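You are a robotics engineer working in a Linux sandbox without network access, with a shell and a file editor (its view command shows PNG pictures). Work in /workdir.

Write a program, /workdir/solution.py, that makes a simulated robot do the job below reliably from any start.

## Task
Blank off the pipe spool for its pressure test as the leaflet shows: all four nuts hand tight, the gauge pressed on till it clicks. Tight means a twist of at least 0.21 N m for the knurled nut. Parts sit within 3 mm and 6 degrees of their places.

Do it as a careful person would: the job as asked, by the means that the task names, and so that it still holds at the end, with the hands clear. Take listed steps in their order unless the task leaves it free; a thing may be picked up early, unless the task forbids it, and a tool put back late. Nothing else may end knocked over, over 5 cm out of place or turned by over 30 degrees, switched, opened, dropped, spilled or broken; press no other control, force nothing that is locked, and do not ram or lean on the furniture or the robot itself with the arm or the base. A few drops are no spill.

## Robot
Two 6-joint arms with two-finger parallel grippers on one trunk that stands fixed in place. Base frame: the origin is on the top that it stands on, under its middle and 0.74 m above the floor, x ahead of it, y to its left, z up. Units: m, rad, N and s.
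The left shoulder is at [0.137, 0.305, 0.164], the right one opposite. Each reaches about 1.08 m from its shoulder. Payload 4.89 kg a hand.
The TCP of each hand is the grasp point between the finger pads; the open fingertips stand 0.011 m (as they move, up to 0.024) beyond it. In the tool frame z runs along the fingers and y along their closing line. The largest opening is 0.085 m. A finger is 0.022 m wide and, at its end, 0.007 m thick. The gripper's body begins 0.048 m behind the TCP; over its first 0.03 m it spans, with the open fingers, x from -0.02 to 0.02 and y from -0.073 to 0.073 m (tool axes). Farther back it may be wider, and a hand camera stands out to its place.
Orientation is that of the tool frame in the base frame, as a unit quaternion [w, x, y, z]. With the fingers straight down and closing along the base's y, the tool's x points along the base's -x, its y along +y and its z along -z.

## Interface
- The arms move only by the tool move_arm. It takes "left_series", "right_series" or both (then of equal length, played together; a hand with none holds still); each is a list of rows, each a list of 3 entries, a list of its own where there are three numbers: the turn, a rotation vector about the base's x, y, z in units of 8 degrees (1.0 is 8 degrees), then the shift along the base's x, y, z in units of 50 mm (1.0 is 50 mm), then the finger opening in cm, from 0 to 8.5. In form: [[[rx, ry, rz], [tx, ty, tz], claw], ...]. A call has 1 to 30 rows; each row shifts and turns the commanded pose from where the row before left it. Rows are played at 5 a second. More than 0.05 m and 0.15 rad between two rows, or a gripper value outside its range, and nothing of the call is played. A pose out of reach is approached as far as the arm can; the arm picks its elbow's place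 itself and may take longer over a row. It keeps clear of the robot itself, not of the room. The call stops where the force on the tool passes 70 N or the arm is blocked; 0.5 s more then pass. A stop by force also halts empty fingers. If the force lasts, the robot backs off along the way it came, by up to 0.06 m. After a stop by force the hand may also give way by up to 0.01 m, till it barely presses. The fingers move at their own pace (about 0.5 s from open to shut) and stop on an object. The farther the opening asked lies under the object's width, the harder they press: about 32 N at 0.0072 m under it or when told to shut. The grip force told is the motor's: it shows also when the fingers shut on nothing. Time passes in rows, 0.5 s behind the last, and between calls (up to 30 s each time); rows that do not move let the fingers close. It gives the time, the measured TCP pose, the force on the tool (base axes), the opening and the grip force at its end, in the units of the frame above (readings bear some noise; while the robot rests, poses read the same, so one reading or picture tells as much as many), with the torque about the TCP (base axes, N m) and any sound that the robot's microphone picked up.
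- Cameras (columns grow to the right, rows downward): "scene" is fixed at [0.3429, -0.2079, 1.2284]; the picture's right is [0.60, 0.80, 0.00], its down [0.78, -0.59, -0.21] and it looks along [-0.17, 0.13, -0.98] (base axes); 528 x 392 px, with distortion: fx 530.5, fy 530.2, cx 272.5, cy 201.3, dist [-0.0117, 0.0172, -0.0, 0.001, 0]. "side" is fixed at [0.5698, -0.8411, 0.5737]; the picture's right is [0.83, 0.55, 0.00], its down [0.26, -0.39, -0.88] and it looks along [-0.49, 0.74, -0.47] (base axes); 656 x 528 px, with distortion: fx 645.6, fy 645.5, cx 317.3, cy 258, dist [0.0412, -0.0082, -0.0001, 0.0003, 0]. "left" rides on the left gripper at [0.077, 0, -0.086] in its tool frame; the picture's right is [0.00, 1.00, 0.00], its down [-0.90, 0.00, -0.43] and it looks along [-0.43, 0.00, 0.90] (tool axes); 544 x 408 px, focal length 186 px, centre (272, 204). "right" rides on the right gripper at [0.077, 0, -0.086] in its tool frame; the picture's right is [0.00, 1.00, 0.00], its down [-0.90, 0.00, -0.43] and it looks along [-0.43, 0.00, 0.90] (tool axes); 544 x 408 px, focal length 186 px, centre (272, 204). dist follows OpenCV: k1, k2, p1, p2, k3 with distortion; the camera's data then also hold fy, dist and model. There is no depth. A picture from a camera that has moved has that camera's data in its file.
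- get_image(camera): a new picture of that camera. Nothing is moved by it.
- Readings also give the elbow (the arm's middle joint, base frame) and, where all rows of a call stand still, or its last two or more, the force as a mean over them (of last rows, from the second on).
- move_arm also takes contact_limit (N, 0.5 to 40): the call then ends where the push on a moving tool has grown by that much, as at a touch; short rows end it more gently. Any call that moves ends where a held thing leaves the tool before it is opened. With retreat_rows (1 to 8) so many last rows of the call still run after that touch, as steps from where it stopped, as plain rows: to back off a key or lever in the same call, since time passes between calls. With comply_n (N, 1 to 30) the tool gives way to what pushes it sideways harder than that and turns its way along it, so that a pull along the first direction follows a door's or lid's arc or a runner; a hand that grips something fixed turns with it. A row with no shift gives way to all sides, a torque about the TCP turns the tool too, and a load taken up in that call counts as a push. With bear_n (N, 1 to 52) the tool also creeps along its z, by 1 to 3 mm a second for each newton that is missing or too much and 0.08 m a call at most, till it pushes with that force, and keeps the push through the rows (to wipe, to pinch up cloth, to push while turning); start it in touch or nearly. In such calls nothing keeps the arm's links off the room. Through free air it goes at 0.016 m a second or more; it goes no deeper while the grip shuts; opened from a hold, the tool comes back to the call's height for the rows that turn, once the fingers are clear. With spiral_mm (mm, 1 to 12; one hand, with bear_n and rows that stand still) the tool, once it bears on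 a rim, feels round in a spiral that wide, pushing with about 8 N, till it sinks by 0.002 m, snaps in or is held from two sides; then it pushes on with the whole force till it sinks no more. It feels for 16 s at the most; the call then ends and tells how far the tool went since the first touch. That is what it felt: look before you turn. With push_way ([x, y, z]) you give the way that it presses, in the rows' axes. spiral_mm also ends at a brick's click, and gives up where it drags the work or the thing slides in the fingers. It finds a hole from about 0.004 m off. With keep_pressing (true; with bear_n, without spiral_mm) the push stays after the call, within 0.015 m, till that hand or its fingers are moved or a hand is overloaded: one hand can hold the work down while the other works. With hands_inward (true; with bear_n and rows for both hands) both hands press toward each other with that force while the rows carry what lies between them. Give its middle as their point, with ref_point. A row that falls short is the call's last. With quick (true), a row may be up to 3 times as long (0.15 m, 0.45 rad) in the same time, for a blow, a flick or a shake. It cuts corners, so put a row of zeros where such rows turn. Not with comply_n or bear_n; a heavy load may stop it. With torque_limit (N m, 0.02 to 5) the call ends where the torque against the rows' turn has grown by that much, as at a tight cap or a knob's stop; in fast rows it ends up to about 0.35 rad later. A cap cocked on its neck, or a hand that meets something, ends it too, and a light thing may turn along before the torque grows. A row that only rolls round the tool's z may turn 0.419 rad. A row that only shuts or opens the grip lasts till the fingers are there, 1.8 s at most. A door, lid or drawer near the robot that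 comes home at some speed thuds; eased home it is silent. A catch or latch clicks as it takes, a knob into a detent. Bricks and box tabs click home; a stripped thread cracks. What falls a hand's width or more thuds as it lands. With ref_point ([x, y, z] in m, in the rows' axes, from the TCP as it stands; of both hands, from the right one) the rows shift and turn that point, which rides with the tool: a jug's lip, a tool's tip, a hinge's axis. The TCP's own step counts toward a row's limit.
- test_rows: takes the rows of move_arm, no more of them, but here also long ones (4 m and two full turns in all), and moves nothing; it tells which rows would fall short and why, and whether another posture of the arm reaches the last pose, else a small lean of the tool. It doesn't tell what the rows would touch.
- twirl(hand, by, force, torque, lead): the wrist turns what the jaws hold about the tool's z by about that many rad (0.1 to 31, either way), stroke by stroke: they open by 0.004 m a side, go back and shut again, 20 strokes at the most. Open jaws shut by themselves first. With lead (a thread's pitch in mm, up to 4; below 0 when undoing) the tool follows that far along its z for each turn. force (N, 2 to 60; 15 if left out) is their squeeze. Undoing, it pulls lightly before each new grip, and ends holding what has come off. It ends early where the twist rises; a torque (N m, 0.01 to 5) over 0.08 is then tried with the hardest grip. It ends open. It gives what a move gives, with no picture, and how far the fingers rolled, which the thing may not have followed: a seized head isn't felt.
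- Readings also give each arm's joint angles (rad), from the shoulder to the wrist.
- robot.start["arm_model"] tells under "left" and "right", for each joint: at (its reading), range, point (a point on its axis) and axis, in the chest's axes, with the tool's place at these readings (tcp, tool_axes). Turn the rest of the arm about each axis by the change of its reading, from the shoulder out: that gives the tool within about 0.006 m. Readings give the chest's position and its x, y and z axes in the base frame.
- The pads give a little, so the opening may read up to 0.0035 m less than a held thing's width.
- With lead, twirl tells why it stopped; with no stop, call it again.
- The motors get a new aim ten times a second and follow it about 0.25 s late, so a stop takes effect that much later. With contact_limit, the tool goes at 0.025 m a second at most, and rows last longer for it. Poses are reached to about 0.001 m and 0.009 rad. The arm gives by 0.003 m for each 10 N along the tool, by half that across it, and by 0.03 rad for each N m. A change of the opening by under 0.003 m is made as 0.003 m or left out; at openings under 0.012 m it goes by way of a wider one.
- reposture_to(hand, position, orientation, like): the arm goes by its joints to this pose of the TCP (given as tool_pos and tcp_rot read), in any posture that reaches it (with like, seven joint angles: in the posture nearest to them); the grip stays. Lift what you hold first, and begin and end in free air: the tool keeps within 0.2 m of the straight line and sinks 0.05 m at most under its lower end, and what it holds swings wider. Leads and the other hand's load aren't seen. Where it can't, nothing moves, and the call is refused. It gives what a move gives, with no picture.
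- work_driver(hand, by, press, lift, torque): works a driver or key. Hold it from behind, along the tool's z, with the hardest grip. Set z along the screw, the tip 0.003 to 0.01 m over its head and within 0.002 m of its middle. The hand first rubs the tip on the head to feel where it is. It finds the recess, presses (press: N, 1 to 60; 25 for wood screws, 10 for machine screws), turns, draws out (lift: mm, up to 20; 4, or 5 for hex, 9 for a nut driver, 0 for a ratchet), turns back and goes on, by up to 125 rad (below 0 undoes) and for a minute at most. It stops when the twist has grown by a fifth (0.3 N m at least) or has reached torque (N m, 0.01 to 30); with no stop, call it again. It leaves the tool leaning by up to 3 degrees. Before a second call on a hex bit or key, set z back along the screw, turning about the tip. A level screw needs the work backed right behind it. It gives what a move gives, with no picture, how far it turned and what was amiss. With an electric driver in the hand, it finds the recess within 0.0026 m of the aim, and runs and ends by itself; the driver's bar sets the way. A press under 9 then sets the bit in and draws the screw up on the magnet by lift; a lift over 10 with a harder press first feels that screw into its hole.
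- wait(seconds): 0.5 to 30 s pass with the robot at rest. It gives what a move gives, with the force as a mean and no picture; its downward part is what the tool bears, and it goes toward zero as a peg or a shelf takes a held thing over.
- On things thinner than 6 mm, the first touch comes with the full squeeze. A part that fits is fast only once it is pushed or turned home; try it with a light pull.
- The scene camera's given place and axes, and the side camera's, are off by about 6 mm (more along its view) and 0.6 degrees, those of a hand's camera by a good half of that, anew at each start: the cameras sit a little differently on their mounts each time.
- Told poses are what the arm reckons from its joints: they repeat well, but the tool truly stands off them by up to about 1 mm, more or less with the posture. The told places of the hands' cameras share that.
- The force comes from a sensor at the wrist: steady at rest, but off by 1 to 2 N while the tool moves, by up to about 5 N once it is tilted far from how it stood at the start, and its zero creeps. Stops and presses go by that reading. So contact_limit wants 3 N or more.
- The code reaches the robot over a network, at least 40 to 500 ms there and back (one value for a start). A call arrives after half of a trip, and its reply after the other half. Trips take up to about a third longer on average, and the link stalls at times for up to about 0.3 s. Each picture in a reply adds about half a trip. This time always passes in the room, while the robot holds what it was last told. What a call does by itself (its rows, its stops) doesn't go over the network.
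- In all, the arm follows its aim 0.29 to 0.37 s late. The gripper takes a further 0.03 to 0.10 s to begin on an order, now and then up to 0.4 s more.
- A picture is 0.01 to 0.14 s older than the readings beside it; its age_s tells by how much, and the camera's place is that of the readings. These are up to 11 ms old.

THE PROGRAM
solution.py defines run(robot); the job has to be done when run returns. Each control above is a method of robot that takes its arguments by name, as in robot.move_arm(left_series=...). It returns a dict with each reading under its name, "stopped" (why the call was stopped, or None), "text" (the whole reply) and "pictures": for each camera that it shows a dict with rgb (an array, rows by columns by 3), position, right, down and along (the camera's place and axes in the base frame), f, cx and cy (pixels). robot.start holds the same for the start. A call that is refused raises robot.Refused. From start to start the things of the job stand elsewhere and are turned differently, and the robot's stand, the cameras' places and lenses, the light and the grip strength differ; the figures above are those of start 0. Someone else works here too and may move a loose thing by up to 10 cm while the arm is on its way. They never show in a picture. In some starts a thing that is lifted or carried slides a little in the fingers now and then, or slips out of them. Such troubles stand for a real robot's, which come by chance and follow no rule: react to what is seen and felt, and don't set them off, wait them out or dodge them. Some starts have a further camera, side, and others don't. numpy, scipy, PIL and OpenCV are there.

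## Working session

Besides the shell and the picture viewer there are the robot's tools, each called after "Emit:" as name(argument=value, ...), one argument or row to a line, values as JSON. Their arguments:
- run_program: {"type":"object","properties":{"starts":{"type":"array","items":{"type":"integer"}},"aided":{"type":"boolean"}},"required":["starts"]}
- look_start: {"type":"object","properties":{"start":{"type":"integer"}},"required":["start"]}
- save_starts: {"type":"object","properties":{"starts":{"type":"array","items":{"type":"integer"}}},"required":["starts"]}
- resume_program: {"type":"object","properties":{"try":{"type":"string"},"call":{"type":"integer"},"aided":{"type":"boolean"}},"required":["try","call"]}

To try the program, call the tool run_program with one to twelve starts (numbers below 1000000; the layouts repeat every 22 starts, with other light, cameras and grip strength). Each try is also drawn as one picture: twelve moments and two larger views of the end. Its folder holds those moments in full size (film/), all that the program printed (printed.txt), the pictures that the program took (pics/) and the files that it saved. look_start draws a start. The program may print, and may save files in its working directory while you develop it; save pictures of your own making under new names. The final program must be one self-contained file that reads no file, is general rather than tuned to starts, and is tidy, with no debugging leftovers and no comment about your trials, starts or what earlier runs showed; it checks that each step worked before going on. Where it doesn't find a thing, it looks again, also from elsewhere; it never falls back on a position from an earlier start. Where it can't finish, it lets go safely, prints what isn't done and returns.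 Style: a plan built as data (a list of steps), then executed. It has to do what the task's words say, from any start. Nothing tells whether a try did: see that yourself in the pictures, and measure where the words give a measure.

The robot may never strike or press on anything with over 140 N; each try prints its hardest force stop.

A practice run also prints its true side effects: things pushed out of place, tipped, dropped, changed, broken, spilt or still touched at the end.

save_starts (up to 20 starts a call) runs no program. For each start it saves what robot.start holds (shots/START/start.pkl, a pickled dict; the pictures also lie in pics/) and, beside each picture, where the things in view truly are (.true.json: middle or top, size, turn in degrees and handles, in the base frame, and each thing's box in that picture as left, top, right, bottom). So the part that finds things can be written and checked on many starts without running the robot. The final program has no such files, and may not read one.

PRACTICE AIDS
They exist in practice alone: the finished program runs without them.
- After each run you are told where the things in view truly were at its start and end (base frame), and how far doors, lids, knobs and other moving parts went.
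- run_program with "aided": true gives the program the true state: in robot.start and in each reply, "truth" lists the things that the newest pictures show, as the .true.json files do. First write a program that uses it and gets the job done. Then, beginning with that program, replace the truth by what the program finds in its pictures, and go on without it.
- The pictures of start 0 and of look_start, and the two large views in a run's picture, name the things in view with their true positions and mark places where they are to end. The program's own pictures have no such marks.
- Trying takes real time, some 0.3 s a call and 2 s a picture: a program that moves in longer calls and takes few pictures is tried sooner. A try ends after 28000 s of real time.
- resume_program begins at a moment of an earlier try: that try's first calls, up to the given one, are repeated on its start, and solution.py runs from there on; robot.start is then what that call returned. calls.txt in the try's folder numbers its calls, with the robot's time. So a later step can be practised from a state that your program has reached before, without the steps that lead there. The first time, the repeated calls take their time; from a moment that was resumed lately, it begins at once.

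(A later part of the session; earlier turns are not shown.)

View /workdir/v/a.png

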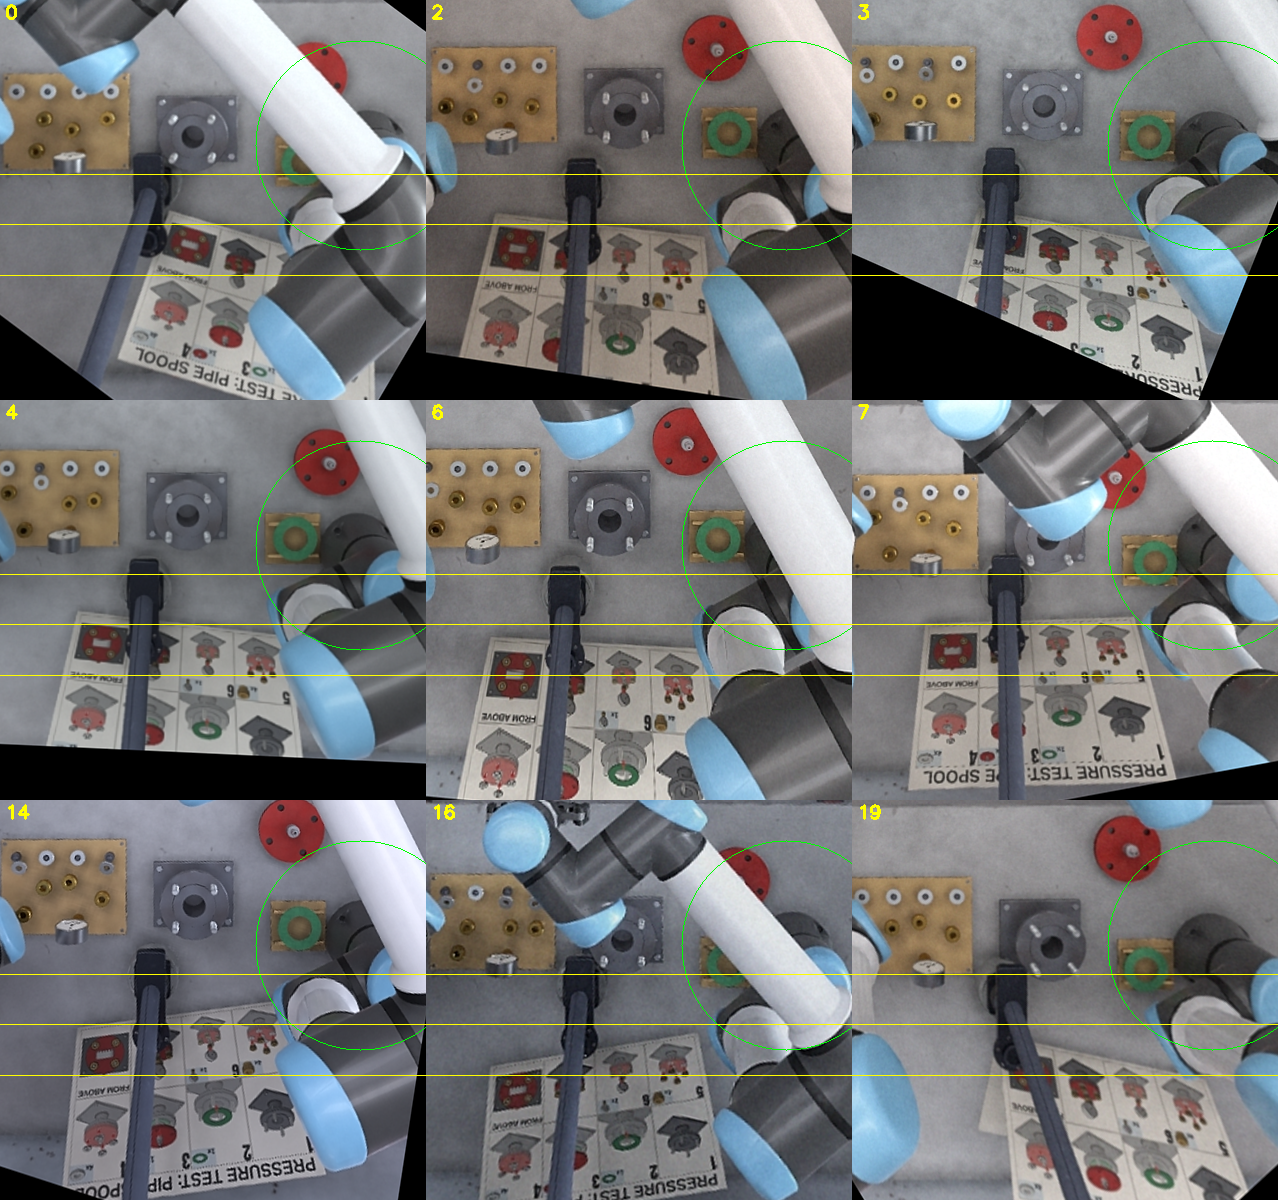

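```bash
cd /workdir && ls && cat lib0.py kin0.py help0.py && ls runs
```

```text
ba0.py
ba1.py
e.py
help0.py
kin0.py
lib0.py
montage.py
pics
runs
shots
solution.py
start0
v
vis0.py
import numpy as np, time, pickle
from scipy.spatial.transform import Rotation as Rot
def Rq(q): return Rot.from_quat([q[1],q[2],q[3],q[0]]).as_matrix()
def qR(R):
    q=Rot.from_matrix(R).as_quat(); return [float(q[3]),float(q[0]),float(q[1]),float(q[2])]
def Rz(a): return Rot.from_rotvec([0,0,a]).as_matrix()
DOWN=np.diag([-1.,1,-1])
def down(yaw,tilt=0.): return Rz(np.radians(yaw))@DOWN@Rot.from_rotvec([0,np.radians(tilt),0]).as_matrix()
def rows_between(p0,R0,p1,R1,claw,n=None,step=0.045,astep=0.14,turn=None):
    d=np.array(p1)-p0; rv=Rot.from_matrix(R1@R0.T).as_rotvec() if turn is None else np.array(turn)
    if n is None: n=int(max(1,np.ceil(np.linalg.norm(d)/step),np.ceil(np.linalg.norm(rv)/astep)))
    return [[(rv/n/np.radians(8)).tolist(),(d/n/0.05).tolist(),claw] for _ in range(n)]
class Bot:
    def __init__(s,robot):
        s.r=robot; s.last=robot.start
    def pose(s,h): return np.array(s.last[h+'_tool_pos']),Rq(s.last[h+'_tcp_rot'])
    def go(s,h,p,R,claw=8.5,n=None,turn=None,**kw):
        p0,R0=s.pose(h)
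        rows=rows_between(p0,R0,p,R,claw,n,turn=turn)
        for i in range(0,len(rows),30):
            s.last=s.r.move_arm(**{h+'_series':rows[i:i+30]},**kw)
        p1,R1=s.pose(h)
        print('go',h,np.round(p,4),'err',np.round(p1-p,4),round(np.linalg.norm(Rot.from_matrix(R1@R.T).as_rotvec()),4),s.last['stopped'],s.last[h+'_joint angles'],s.last[h+'_ft_force'],s.last['clock'])
        return s.last
class Kin:
    def __init__(s,start,h):
        m=start['arm_model'][h]; c=np.array([0,0,start['chest position'][2]])
        s.i=[0,1,3,4,5,6]
        s.at=np.array(m['at'])[s.i]; s.pt=np.array(m['point'])[s.i]+c; s.ax=np.array(m['axis'])[s.i]
        s.ax/=np.linalg.norm(s.ax,axis=1)[:,None]
        s.tcp=np.array(m['tcp'])+c; s.R=np.array(m['tool_axes']).T; s.rng=np.array(m['range'])[s.i]
    def fk(s,q):
        R=np.eye(3);t=np.zeros(3);P=[];A=[]
        for k in range(6):
            P.append(R@s.pt[k]+t);A.append(R@s.ax[k])
            Rk=Rot.from_rotvec(s.ax[k]*(q[k]-s.at[k])).as_matrix()
            t=t+R@(s.pt[k]-Rk@s.pt[k]);R=R@Rk
        return R@s.tcp+t,R@s.R,np.array(P),np.array(A)
    def ik(s,p,R,q):
        q=np.array(q,float)
        for _ in range(60):
            p0,R0,P,A=s.fk(q)
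            e=np.r_[p-p0,Rot.from_matrix(R@R0.T).as_rotvec()]
            if np.abs(e).max()<1e-5: return q
            J=np.r_[np.cross(A,p0-P).T,A.T]
            d=np.linalg.solve(J.T@J+1e-5*np.eye(6),J.T@e); q+=d*min(1,0.4/np.abs(d).max())
def joints(b,h): return np.array(b.last[h+'_joint angles'])[[0,1,3,4,5,6]]
def goq(b,h,qs,claw=8.5):
    k=b.k[h];q0=joints(b,h);p0,R0=b.pose(h);rows=[]
    for q1 in qs:
        q1=np.array(q1,float)
        n=int(np.ceil(np.abs(q1-q0).max()/0.06))+1
        for t in np.arange(1,n+1)/n:
            p,R,_,_=k.fk(q0+(q1-q0)*t); rows+=rows_between(p0,R0,p,R,claw); p0,R0=p,R
        q0=q1
    for i in range(0,len(rows),30):
        b.last=b.r.move_arm(**{h+'_series':rows[i:i+30]})
    print('goq',h,np.round(joints(b,h)-q0,3),b.last['stopped'],b.last['clock'],b.last['text'].split('chest pos')[0].split('\n')[17:])
def qdown(j1,j2,j3,j6): return [j1,j2,j3,j2+j3,np.pi/2,j6]
def park(b,h):
    q=joints(b,h)
    goq(b,h,[qdown(q[0],0,0.8,q[5]),qdown(-2.4,0,0.7,0)])
def unpark(b,h):
    goq(b,h,[qdown(0,0,0.8,0),qdown(0.6,0,1.2,0.6)])
def snap(b,cam,name):
    r=b.r.get_image(camera=cam); p=r['pictures'][cam]
    if 'truth' in r: b.last['truth']=r['truth']
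    d=dict(p); d['read']={k:v for k,v in b.last.items() if k not in('pictures',)}
    pickle.dump(d,open(name+'.pkl','wb')); return p
def test(b,h,pts):
    p0,R0=b.pose(h);rows=[]
    for p,R in pts:
        rows+=rows_between(p0,R0,p,R,8.5,n=1);p0,R0=np.array(p),R
    return b.r.test_rows(**{h+'_series':rows})['text']
def extra(r): return [l for l in r['text'].split('\n')[17:] if l and not l.startswith('chest') and not any(w in l for w in ('joints allow','angles','elbow','head pan','stopped in'))]
def show(b,h,tag=''):
    r=b.last; print(tag,r['clock'],r[h+'_tool_pos'],r[h+'_tcp_rot'],'F',r[h+'_ft_force'],'T',r[h+'_ft_torque'],'gap',r[h+'_finger_gap'],r[h+'_grip_force'],(r['stopped'] or '')[:90],extra(r))
def mv(b,h,rows,tag='',**kw):
    b.last=b.r.move_arm(**{h+'_series':rows},**kw); show(b,h,tag)
def row(d,claw,rv=(0,0,0)): return [[float(x)/np.radians(8) for x in rv],[float(x)/0.05 for x in d],claw]
def tr(b,n): return [(t['centre'],t['yaw'],t['tilt']) for t in b.last['truth'] if n in t['name']]
003_start1
004_start0
005_start0
005_start13
006_start13
007_start13
008_start13
009_start13
010_start13
```

```bash
cd /workdir && cat vis0.py ba0.py ba1.py montage.py
```

```text
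import numpy as np, cv2, pickle, json
def st(s): return pickle.load(open(f'shots/{s}/start.pkl','rb'))
def loadpic(path):
    d=json.load(open(path[:-4]+'.json')); d={k:(np.array(v) if isinstance(v,list) else v) for k,v in d.items()}
    d['rgb']=cv2.imread(path)[:,:,::-1].copy(); return d
def camR(p): return np.array([p['right'],p['down'],p['along']],float)
def K(p): return np.array([[p['f'],0,p['cx']],[0,p.get('fy',p['f']),p['cy']],[0,0,1.]])
def proj(p,X):
    X=np.atleast_2d(np.array(X,float)); c=(X-p['position'])@camR(p).T
    return cv2.projectPoints(c,np.zeros(3),np.zeros(3),K(p),np.array(p.get('dist',np.zeros(5)),float))[0][:,0]
def ray(p,uv):
    n=cv2.undistortPoints(np.array(uv,float).reshape(-1,1,2),K(p),np.array(p.get('dist',np.zeros(5)),float))[:,0]
    d=np.c_[n,np.ones(len(n))]@camR(p); return d/np.linalg.norm(d,axis=1)[:,None]
def onz(p,uv,z):
    d=ray(p,uv); return p['position']+d*((z-p['position'][2])/d[:,2])[:,None]
def tri(obs):
    A=np.zeros((3,3));b=np.zeros(3)
    for p,uv in obs:
        d=ray(p,uv)[0];M=np.eye(3)-np.outer(d,d);A+=M;b+=M@p['position']
    return np.linalg.solve(A,b)
def ortho(p,x0,x1,y0,y1,z,res):
    xs=np.arange(x1,x0,-res);ys=np.arange(y1,y0,-res)
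    X,Y=np.meshgrid(xs,ys,indexing='ij')
    uv=proj(p,np.c_[X.ravel(),Y.ravel(),np.full(X.size,z)]).reshape(*X.shape,2).astype(np.float32)
    return cv2.remap(p['rgb'],uv[...,0],uv[...,1],cv2.INTER_CUBIC)
import numpy as np, cv2, pickle
from scipy.spatial.transform import Rotation as Rot
from scipy.optimize import least_squares
from scipy.ndimage import map_coordinates
from montage import montage
def L(n,run='006_start13'): return pickle.load(open(f'runs/{run}/{n}.pkl','rb'))
def cam(p,d):
    R=np.array([p['right'],p['down'],p['along']],float); u,_,vt=np.linalg.svd(R); R=u@vt
    return Rot.from_rotvec(d[3:]).as_matrix()@R, p['position']+R.T@d[:3]
def proj(p,d,X):
    R,C=cam(p,d); c=(X-C)@R.T; return c[:,:2]/c[:,2:]*p['f']+[p['cx'],p['cy']]
def circ(c,r,a): return np.c_[c[0]+r*np.cos(a),c[1]+r*np.sin(a),np.full(len(a),c[2])]
def edges(p,d,c,r,w,n=48):
    a=np.arange(n)*2*np.pi/n
    u=proj(p,d,circ(c,r,a)); t=proj(p,d,circ(c,r,a+0.01))-u; t/=np.linalg.norm(t,axis=1)[:,None]; nr=np.c_[t[:,1],-t[:,0]]
    s=np.arange(-w-1,w+1.01,0.25); P=u[:,None]+s[None,:,None]*nr[:,None]
    im=p.setdefault('sm',cv2.GaussianBlur(p['rgb'].astype(np.float32),(0,0),0.6))
    v=np.stack([map_coordinates(im[...,k],[P[...,1],P[...,0]],order=3,mode='nearest') for k in range(3)],-1)
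    g=np.linalg.norm(v[:,4:]-v[:,:-4],axis=-1); ss=s[2:-2]
    k=g.argmax(1); ok=(k>0)&(k<len(ss)-1)&(g.max(1)>12)&(u[:,0]>3)&(u[:,0]<540)&(u[:,1]>3)&(u[:,1]<404)&(v.mean(-1).min(1)>-1)
    ok&=~((u[:,1]>232)&(np.abs(u[:,0]-272)>55))&(u[:,1]<320)
    return a[ok],(u+ss[k][:,None]*nr)[ok],nr[ok]
if __name__=='__main__':
    V={n:L(n) for n in ['spool0','spool1','spool2','spool3','spool4','spool5','spool6','gasket0','cover0','cover1','board0','board1','board2']}
    from vis0 import tri,onz
    print(tri([(V['spool1'],(805-544,198)),(V['spool3'],(1364-1088,194)),(V['spool6'],(256,105)),(V['spool0'],(264,179))]))
    print(tri([(V['spool1'],(843-544,246)),(V['spool6'],(311,168)),(V['spool0'],(293,215)),(V['spool3'],(1326-1088,244))]))
    print(tri([(V['spool1'],(768-544,246)),(V['spool6'],(199,170)),(V['spool0'],(234,215)),(V['spool3'],(1319-1088,160))]))
from ba0 import *
V={n:L(n) for n in ['spool0','spool1','spool2','spool3','spool4','spool5','spool6','gasket0','cover0','cover1','board0','board1','board2']}
P=dict(sx=.15,sy=.08,zb=.080,rb=.022,rr=.042,zf=.078,rf=.065,zs=.111,rs=.0048,bc=.05,sa=0,gx=.22,gy=.293,gro=.043,gri=.024,cx=.001,cy=.221,cz=.012,cr=.065,ca=np.radians(-108+45),ch=.0065,cb=.05,nr1=.011,nz1=.03,nr2=.006,wro=.015,wri=.0065,nro=.014,nri=.006)
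for i in range(6): P['d%d'%i]=0
SP=[n for n in V if 'spool' in n]
def model(P):
    M=[]
    for n in SP:
        M+=[(n,(P['sx'],P['sy'],P['zb']),P['rb']),(n,(P['sx'],P['sy'],P['zb']),P['rr']),(n,(P['sx'],P['sy'],P['zf']),P['rf'])]
        for k in range(4):
            a=P['sa']+np.pi/4+k*np.pi/2; M.append((n,(P['sx']+P['bc']*np.cos(a),P['sy']+P['bc']*np.sin(a),P['zs']),P['rs']))
    for n in ['gasket0','spool3','cover1','spool4']:
        M+=[(n,(P['gx'],P['gy'],.019),P['gro']),(n,(P['gx'],P['gy'],.019),P['gri'])]
    for n in ['cover0','cover1','spool6','spool2']:
        M+=[(n,(P['cx'],P['cy'],P['cz']),P['cr']),(n,(P['cx'],P['cy'],P['nz1']),P['nr1']),(n,(P['cx'],P['cy'],.046),P['nr2'])]
        for k in range(4):
            a=P['ca']+k*np.pi/2; M.append((n,(P['cx']+P['cb']*np.cos(a),P['cy']+P['cb']*np.sin(a),P['cz']),P['ch']))
    for n in ['board0','board1','board2']:
        for y in (-.087,-.149): M+=[(n,(.073,y,.023),P['wro']),(n,(.073,y,.023),P['wri'])]
        for c in ((.13,-.089),(.141,-.164)): M+=[(n,(*c,.032),P['nri']),(n,(*c,.032),P['nro'])]
    return M
keys=list(P); dd=lambda P:np.array([P['d%d'%i] for i in range(6)])
for w in (5,4,3,2,1.5,1.5,1.2):
    M=model(P); E=[edges(V[n],dd(P),c,r,w,48 if r>.02 else 20) for n,c,r in M]
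    def res(x):
        Q=dict(zip(keys,x)); d=dd(Q)
        return np.concatenate([((proj(V[n],d,circ(c,r,e[0]))-e[1])*e[2]).sum(1) for (n,c,r),e in zip(model(Q),E) if len(e[0])]+[d*100])
    s=least_squares(res,[P[k] for k in keys],loss='cauchy',f_scale=0.15*w,x_scale=1e-3); P=dict(zip(keys,s.x))
    print(w,np.median(np.abs(s.fun)))
print({k:round(float(v)*1000,2) for k,v in P.items()})
ims={}
for n,c,r in model(P):
    im=ims.setdefault(n,cv2.resize(V[n]['rgb'][:,:,::-1],None,fx=4,fy=4,interpolation=cv2.INTER_CUBIC))
    for u in proj(V[n],dd(P),circ(c,r,np.arange(0,6.28,0.3 if r<0.02 else 0.1))): cv2.circle(im,tuple(int(round((a+.5)*4-.5)) for a in u),1,(0,255,0),-1)
cv2.imwrite('v/a.png',montage([ims['spool6'][:800,600:1400],ims['cover1'][450:1100,750:1500],ims['board2'][400:1100,600:1400],ims['spool3'][400:1100,800:1500]],2))
import sys, cv2, numpy as np
def montage(ims, cols, labels=None):
    h=max(i.shape[0] for i in ims); w=max(i.shape[1] for i in ims)
    rows=(len(ims)+cols-1)//cols
    M=np.zeros((rows*h,cols*w,3),np.uint8)
    for k,i in enumerate(ims):
        i=i.copy()
        if labels: cv2.putText(i,str(labels[k]),(5,18),0,0.6,(0,255,255),2)
        M[(k//cols)*h:(k//cols)*h+i.shape[0],(k%cols)*w:(k%cols)*w+i.shape[1]]=i
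    return M
if __name__=='__main__':
    out=sys.argv[1]; cols=int(sys.argv[2]); fs=sys.argv[3:]
    cv2.imwrite(out,montage([cv2.imread(f) for f in fs],cols,[f[-30:] for f in fs]))
```

View /workdir/start0/pics/000_side.png

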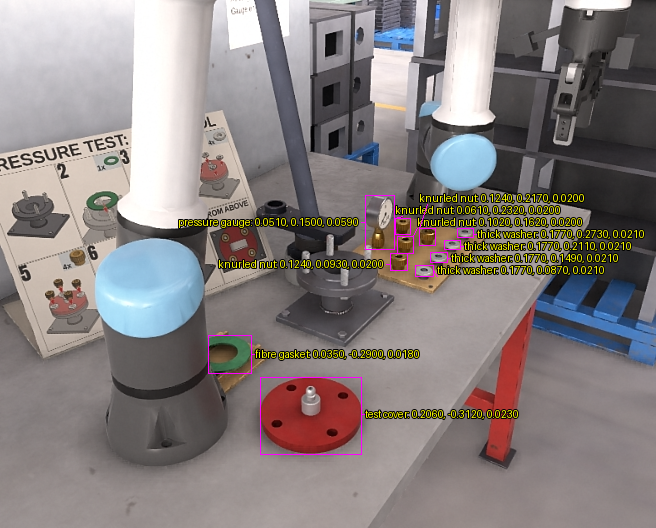

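```bash
cd /workdir && cat e.py; ls runs/010_start13 runs/010_start13/pics | head -50; python -c "
import pickle
s=pickle.load(open('shots/0/start.pkl','rb'))
print(s.keys()); print(s['arm_model']); print(s['text'][:3000])
"
```

```text
def run(robot):
    b=Bot(robot); t0=time.time()
    h='left'
    snap(b,h,'w');T=b.last['truth']
    def th(n): return [t for t in T if n in t['name']]
    sp=np.array([0.15,0.08]); st=[sp+0.035355*np.array(s) for s in ((1,1),(-1,-1),(1,-1),(-1,1))]
    y=-90
    i=1
    c=th('washer')[0]['centre']
    b.go(h,(c[0],c[1],0.16),down(y),4.2)
    b.go(h,(c[0],c[1],0.040),down(y),4.2)
    mv(b,h,[row((0,0,0),2.4)],'close')
    b.go(h,(c[0],c[1],0.16),down(y),2.4)
    b.go(h,(0.15,-0.05,0.17),down(y),2.4)
    b.go(h,(*st[i],0.146),down(y),2.4)
    b.go(h,(*st[i],0.115),down(y),2.4,n=10,contact_limit=4);show(b,h)
    mv(b,h,[row((0,0,0.001),3.8)],'open')
    b.go(h,(*st[i],0.17),down(y),3.8)
    c=th('nut')[0]['centre']
    b.go(h,(c[0],c[1],0.16),down(y),4.2)
    b.go(h,(c[0],c[1],0.040),down(y),4.2)
    mv(b,h,[row((0,0,0),2.4)],'close')
    b.go(h,(c[0],c[1],0.17),down(y),2.4)
    y=-20
    b.go(h,(*st[i],0.17),down(y),2.4)
    b.go(h,(*st[i],0.152),down(y),2.4)
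    b.go(h,(*st[i],0.13),down(y),2.4,n=10,contact_limit=4);show(b,h);print(tr(b,'nut'))
    print('real',time.time()-t0,b.last['clock'])
    a=0.41;N=7;dz=0.0015*a/2/np.pi
    for k in range(16):
        try:
            mv(b,h,[row((0,0,-dz),2.5,(0,0,-a))]*N,'turn',torque_limit=0.1)
        except robot.Refused as e:
            print('refused',e)
            mv(b,h,[row((0,0,0),2.5,(0,0,-a))]*N+[row((0,0,-dz*N),2.5)],'turn',torque_limit=0.1)
        stop=b.last['stopped']
        if k in (0,1,5) or stop: b.last['truth']=robot.get_image(camera=h)['truth'];print(tr(b,'nut')[0])
        p,R=b.pose(h); yaw=np.arctan2(-R[1,0],-R[0,0]); back=(np.radians(y)-yaw+0.5)%(2*np.pi)-0.5; n=int(abs(back)/0.41)+1
        mv(b,h,[row((0,0,0),3.8)]+[row((0,0,0),3.8,(0,0,back/n))]*n+[row((0,0,0),3.8),row((0,0,0),2.5 if not stop else 0)],'back')
        if stop: break
    print('real',time.time()-t0,b.last['clock'])
    for k in range(14):
        mv(b,h,[row((0,0,0),0,(0,0,-0.06))]+[row((0,0,0),0)]*3,'tight')
        if k%3==0: b.last['truth']=robot.get_image(camera=h)['truth'];print(tr(b,'nut')[0])
    mv(b,h,[row((0,0,0),4.0)],'open');b.last['truth']=robot.get_image(camera=h)['truth'];print(tr(b,'nut')[0])
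    p,R=b.pose(h);b.go(h,(p[0],p[1],0.2),R,4)
    c=th('gauge')[0]['centre'];y=0
    b.go(h,(c[0],c[1],0.2),down(y),8.5);snap(b,h,'ga0')
    b.go(h,(c[0],c[1],0.14),down(y),8.5);snap(b,h,'ga1')
    b.go(h,(c[0],c[1],0.085),down(y),8.5)
    mv(b,h,[row((0,0,0),0)],'close');snap(b,h,'ga2');print(tr(b,'gauge'))
    b.go(h,(c[0],c[1],0.225),down(y),0);snap(b,h,'ga3');print(tr(b,'gauge'))
    b.go(h,(*sp,0.225),down(y),0);snap(b,h,'ga4');print(tr(b,'gauge'))
    b.go(h,(*sp,0.18),down(y),0,n=15,contact_limit=4);show(b,h);snap(b,h,'ga5');print(tr(b,'gauge'))
    for k in range(14):
        mv(b,h,[row((0,0,-0.001),0)]+[row((0,0,0),0)]*2,'push')
        if b.last[h+'_ft_force'][2]>35: break
    snap(b,h,'ga6');print(tr(b,'gauge'))
    mv(b,h,[row((0,0,0.002),0)]*10,'pull',contact_limit=8)
    print('real',time.time()-t0,b.last['clock'])
    snap(b,h,'ga7');print(tr(b,'gauge'))
runs/010_start13:
calls.txt
film
film.png
ga0.pkl
ga1.pkl
ga2.pkl
ga3.pkl
ga4.pkl
ga5.pkl
ga6.pkl
ga7.pkl
pics
printed.txt
solution.py
w.pkl

runs/010_start13/pics:
085_left.json
085_left.png
107_left.json
107_left.png
110_left.json
110_left.png
121_left.json
121_left.png
142_left.json
142_left.png
146_left.json
146_left.png
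150_left.json
150_left.png
154_left.json
154_left.png
159_left.json
159_left.png
163_left.json
163_left.png
166_left.json
166_left.png
170_left.json
170_left.png
172_left.json
172_left.png
175_left.json
175_left.png
177_left.json
177_left.png
179_left.json
179_left.png
dict_keys(['stopped', 'text', 'clock', 'left_tool_pos', 'left_tcp_rot', 'left_ft_force', 'left_ft_torque', 'left_finger_gap', 'left_grip_force', 'left_joint angles', 'left_elbow', 'right_tool_pos', 'right_tcp_rot', 'right_ft_force', 'right_ft_torque', 'right_finger_gap', 'right_grip_force', 'right_joint angles', 'right_elbow', 'chest position', 'chest axes', 'pictures', 'arm_model'])
{'left': {'at': [-0.5894, 0.00227, 0.0, 1.47288, 1.47585, 1.57149, -0.58922], 'range': [[-2.96706, 2.96706], [-1.65806, 1.95477], [0.0, 0.0], [0.03491, 2.86234], [-1.15192, 4.76475], [-2.96706, 2.96706], [-3.05433, 3.05433]], 'point': [[0.06, 0.42, 0.0], [0.1367, 0.3053, 0.0], [0.1367, 0.3053, 0.0], [0.0647, 0.4147, 0.425], [0.3891, 0.6316, 0.4625], [0.4597, 0.526, 0.4625], [0.5428, 0.5817, 0.3625]], 'axis': [[0.0, 0.0, -1.0], [-0.5558, 0.8313, 0.0], [0.0, 0.0, 0.0], [-0.5558, 0.8313, 0.0], [0.5558, -0.8313, 0.0], [0.8313, 0.5558, 0.0007], [-0.0002, -0.0009, 1.0]], 'slides': [False, False, False, False, False, False, False], 'tcp': [0.5428, 0.5818, 0.2205], 'tool_axes': [[-1.0, -0.0002, -0.0002], [-0.0002, 1.0, 0.0009], [0.0002, 0.0009, -1.0]]}, 'right': {'at': [0.73775, 0.16249, 0.0, 1.46363, 1.62577, 1.57062, 0.7374], 'range': [[-2.96706, 2.96706], [-1.65806, 1.95477], [0.0, 0.0], [0.03491, 2.86234], [-1.15192, 4.76475], [-2.96706, 2.96706], [-3.05433, 3.05433]], 'point': [[0.06, -0.42, 0.0], [-0.0328, -0.3179, 0.0], [-0.0328, -0.3179, 0.0], [0.1062, -0.3686, 0.4194], [0.3958, -0.1053, 0.3978], [0.3104, -0.0113, 0.3978], [0.3844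, 0.0559, 0.2977]], 'axis': [[0.0, 0.0, 1.0], [-0.6726, 0.74, 0.0], [0.0, 0.0, 0.0], [-0.6726, 0.74, 0.0], [0.6726, -0.74, 0.0], [-0.74, -0.6726, 0.0003], [-0.0004, 0.0, -1.0]], 'slides': [False, False, False, False, False, False, False], 'tcp': [0.3843, 0.0559, 0.1557], 'tool_axes': [[-1.0, -0.0003, 0.0004], [-0.0003, 1.0, 0.0], [-0.0004, 0.0, -1.0]]}}
clock: 0.0
left_tool_pos: [0.5429, 0.5818, 0.3844]
left_tcp_rot: [0.0, 0.0, 1.0, 0.001]
left_ft_force: [0.0, 0.0, 0.0]
left_ft_torque: [0.0, 0.0, 0.0]
left_finger_gap: 0.0853
left_grip_force: 0.2
left_joint angles: [-0.59, 0.002, 0.0, 1.473, 1.477, 1.571, -0.59]
left_elbow: [0.065, 0.415, 0.589]
right_tool_pos: [0.3844, 0.0559, 0.3198]
right_tcp_rot: [0.0, 0.0, 1.0, 0.0]
right_ft_force: [0.0, 0.0, 0.0]
right_ft_torque: [0.0, 0.0, 0.0]
right_finger_gap: 0.0853
right_grip_force: 0.1
right_joint angles: [0.738, 0.162, 0.0, 1.464, 1.627, 1.571, 0.738]
right_elbow: [0.106, -0.3691, 0.583]
chest position: [0.0, -0.0, 0.1639]
chest axes: [[1.0, 0.0, 0.0], [0.0, 1.0, 0.0], [0.0, 0.0, 1.0]]
```

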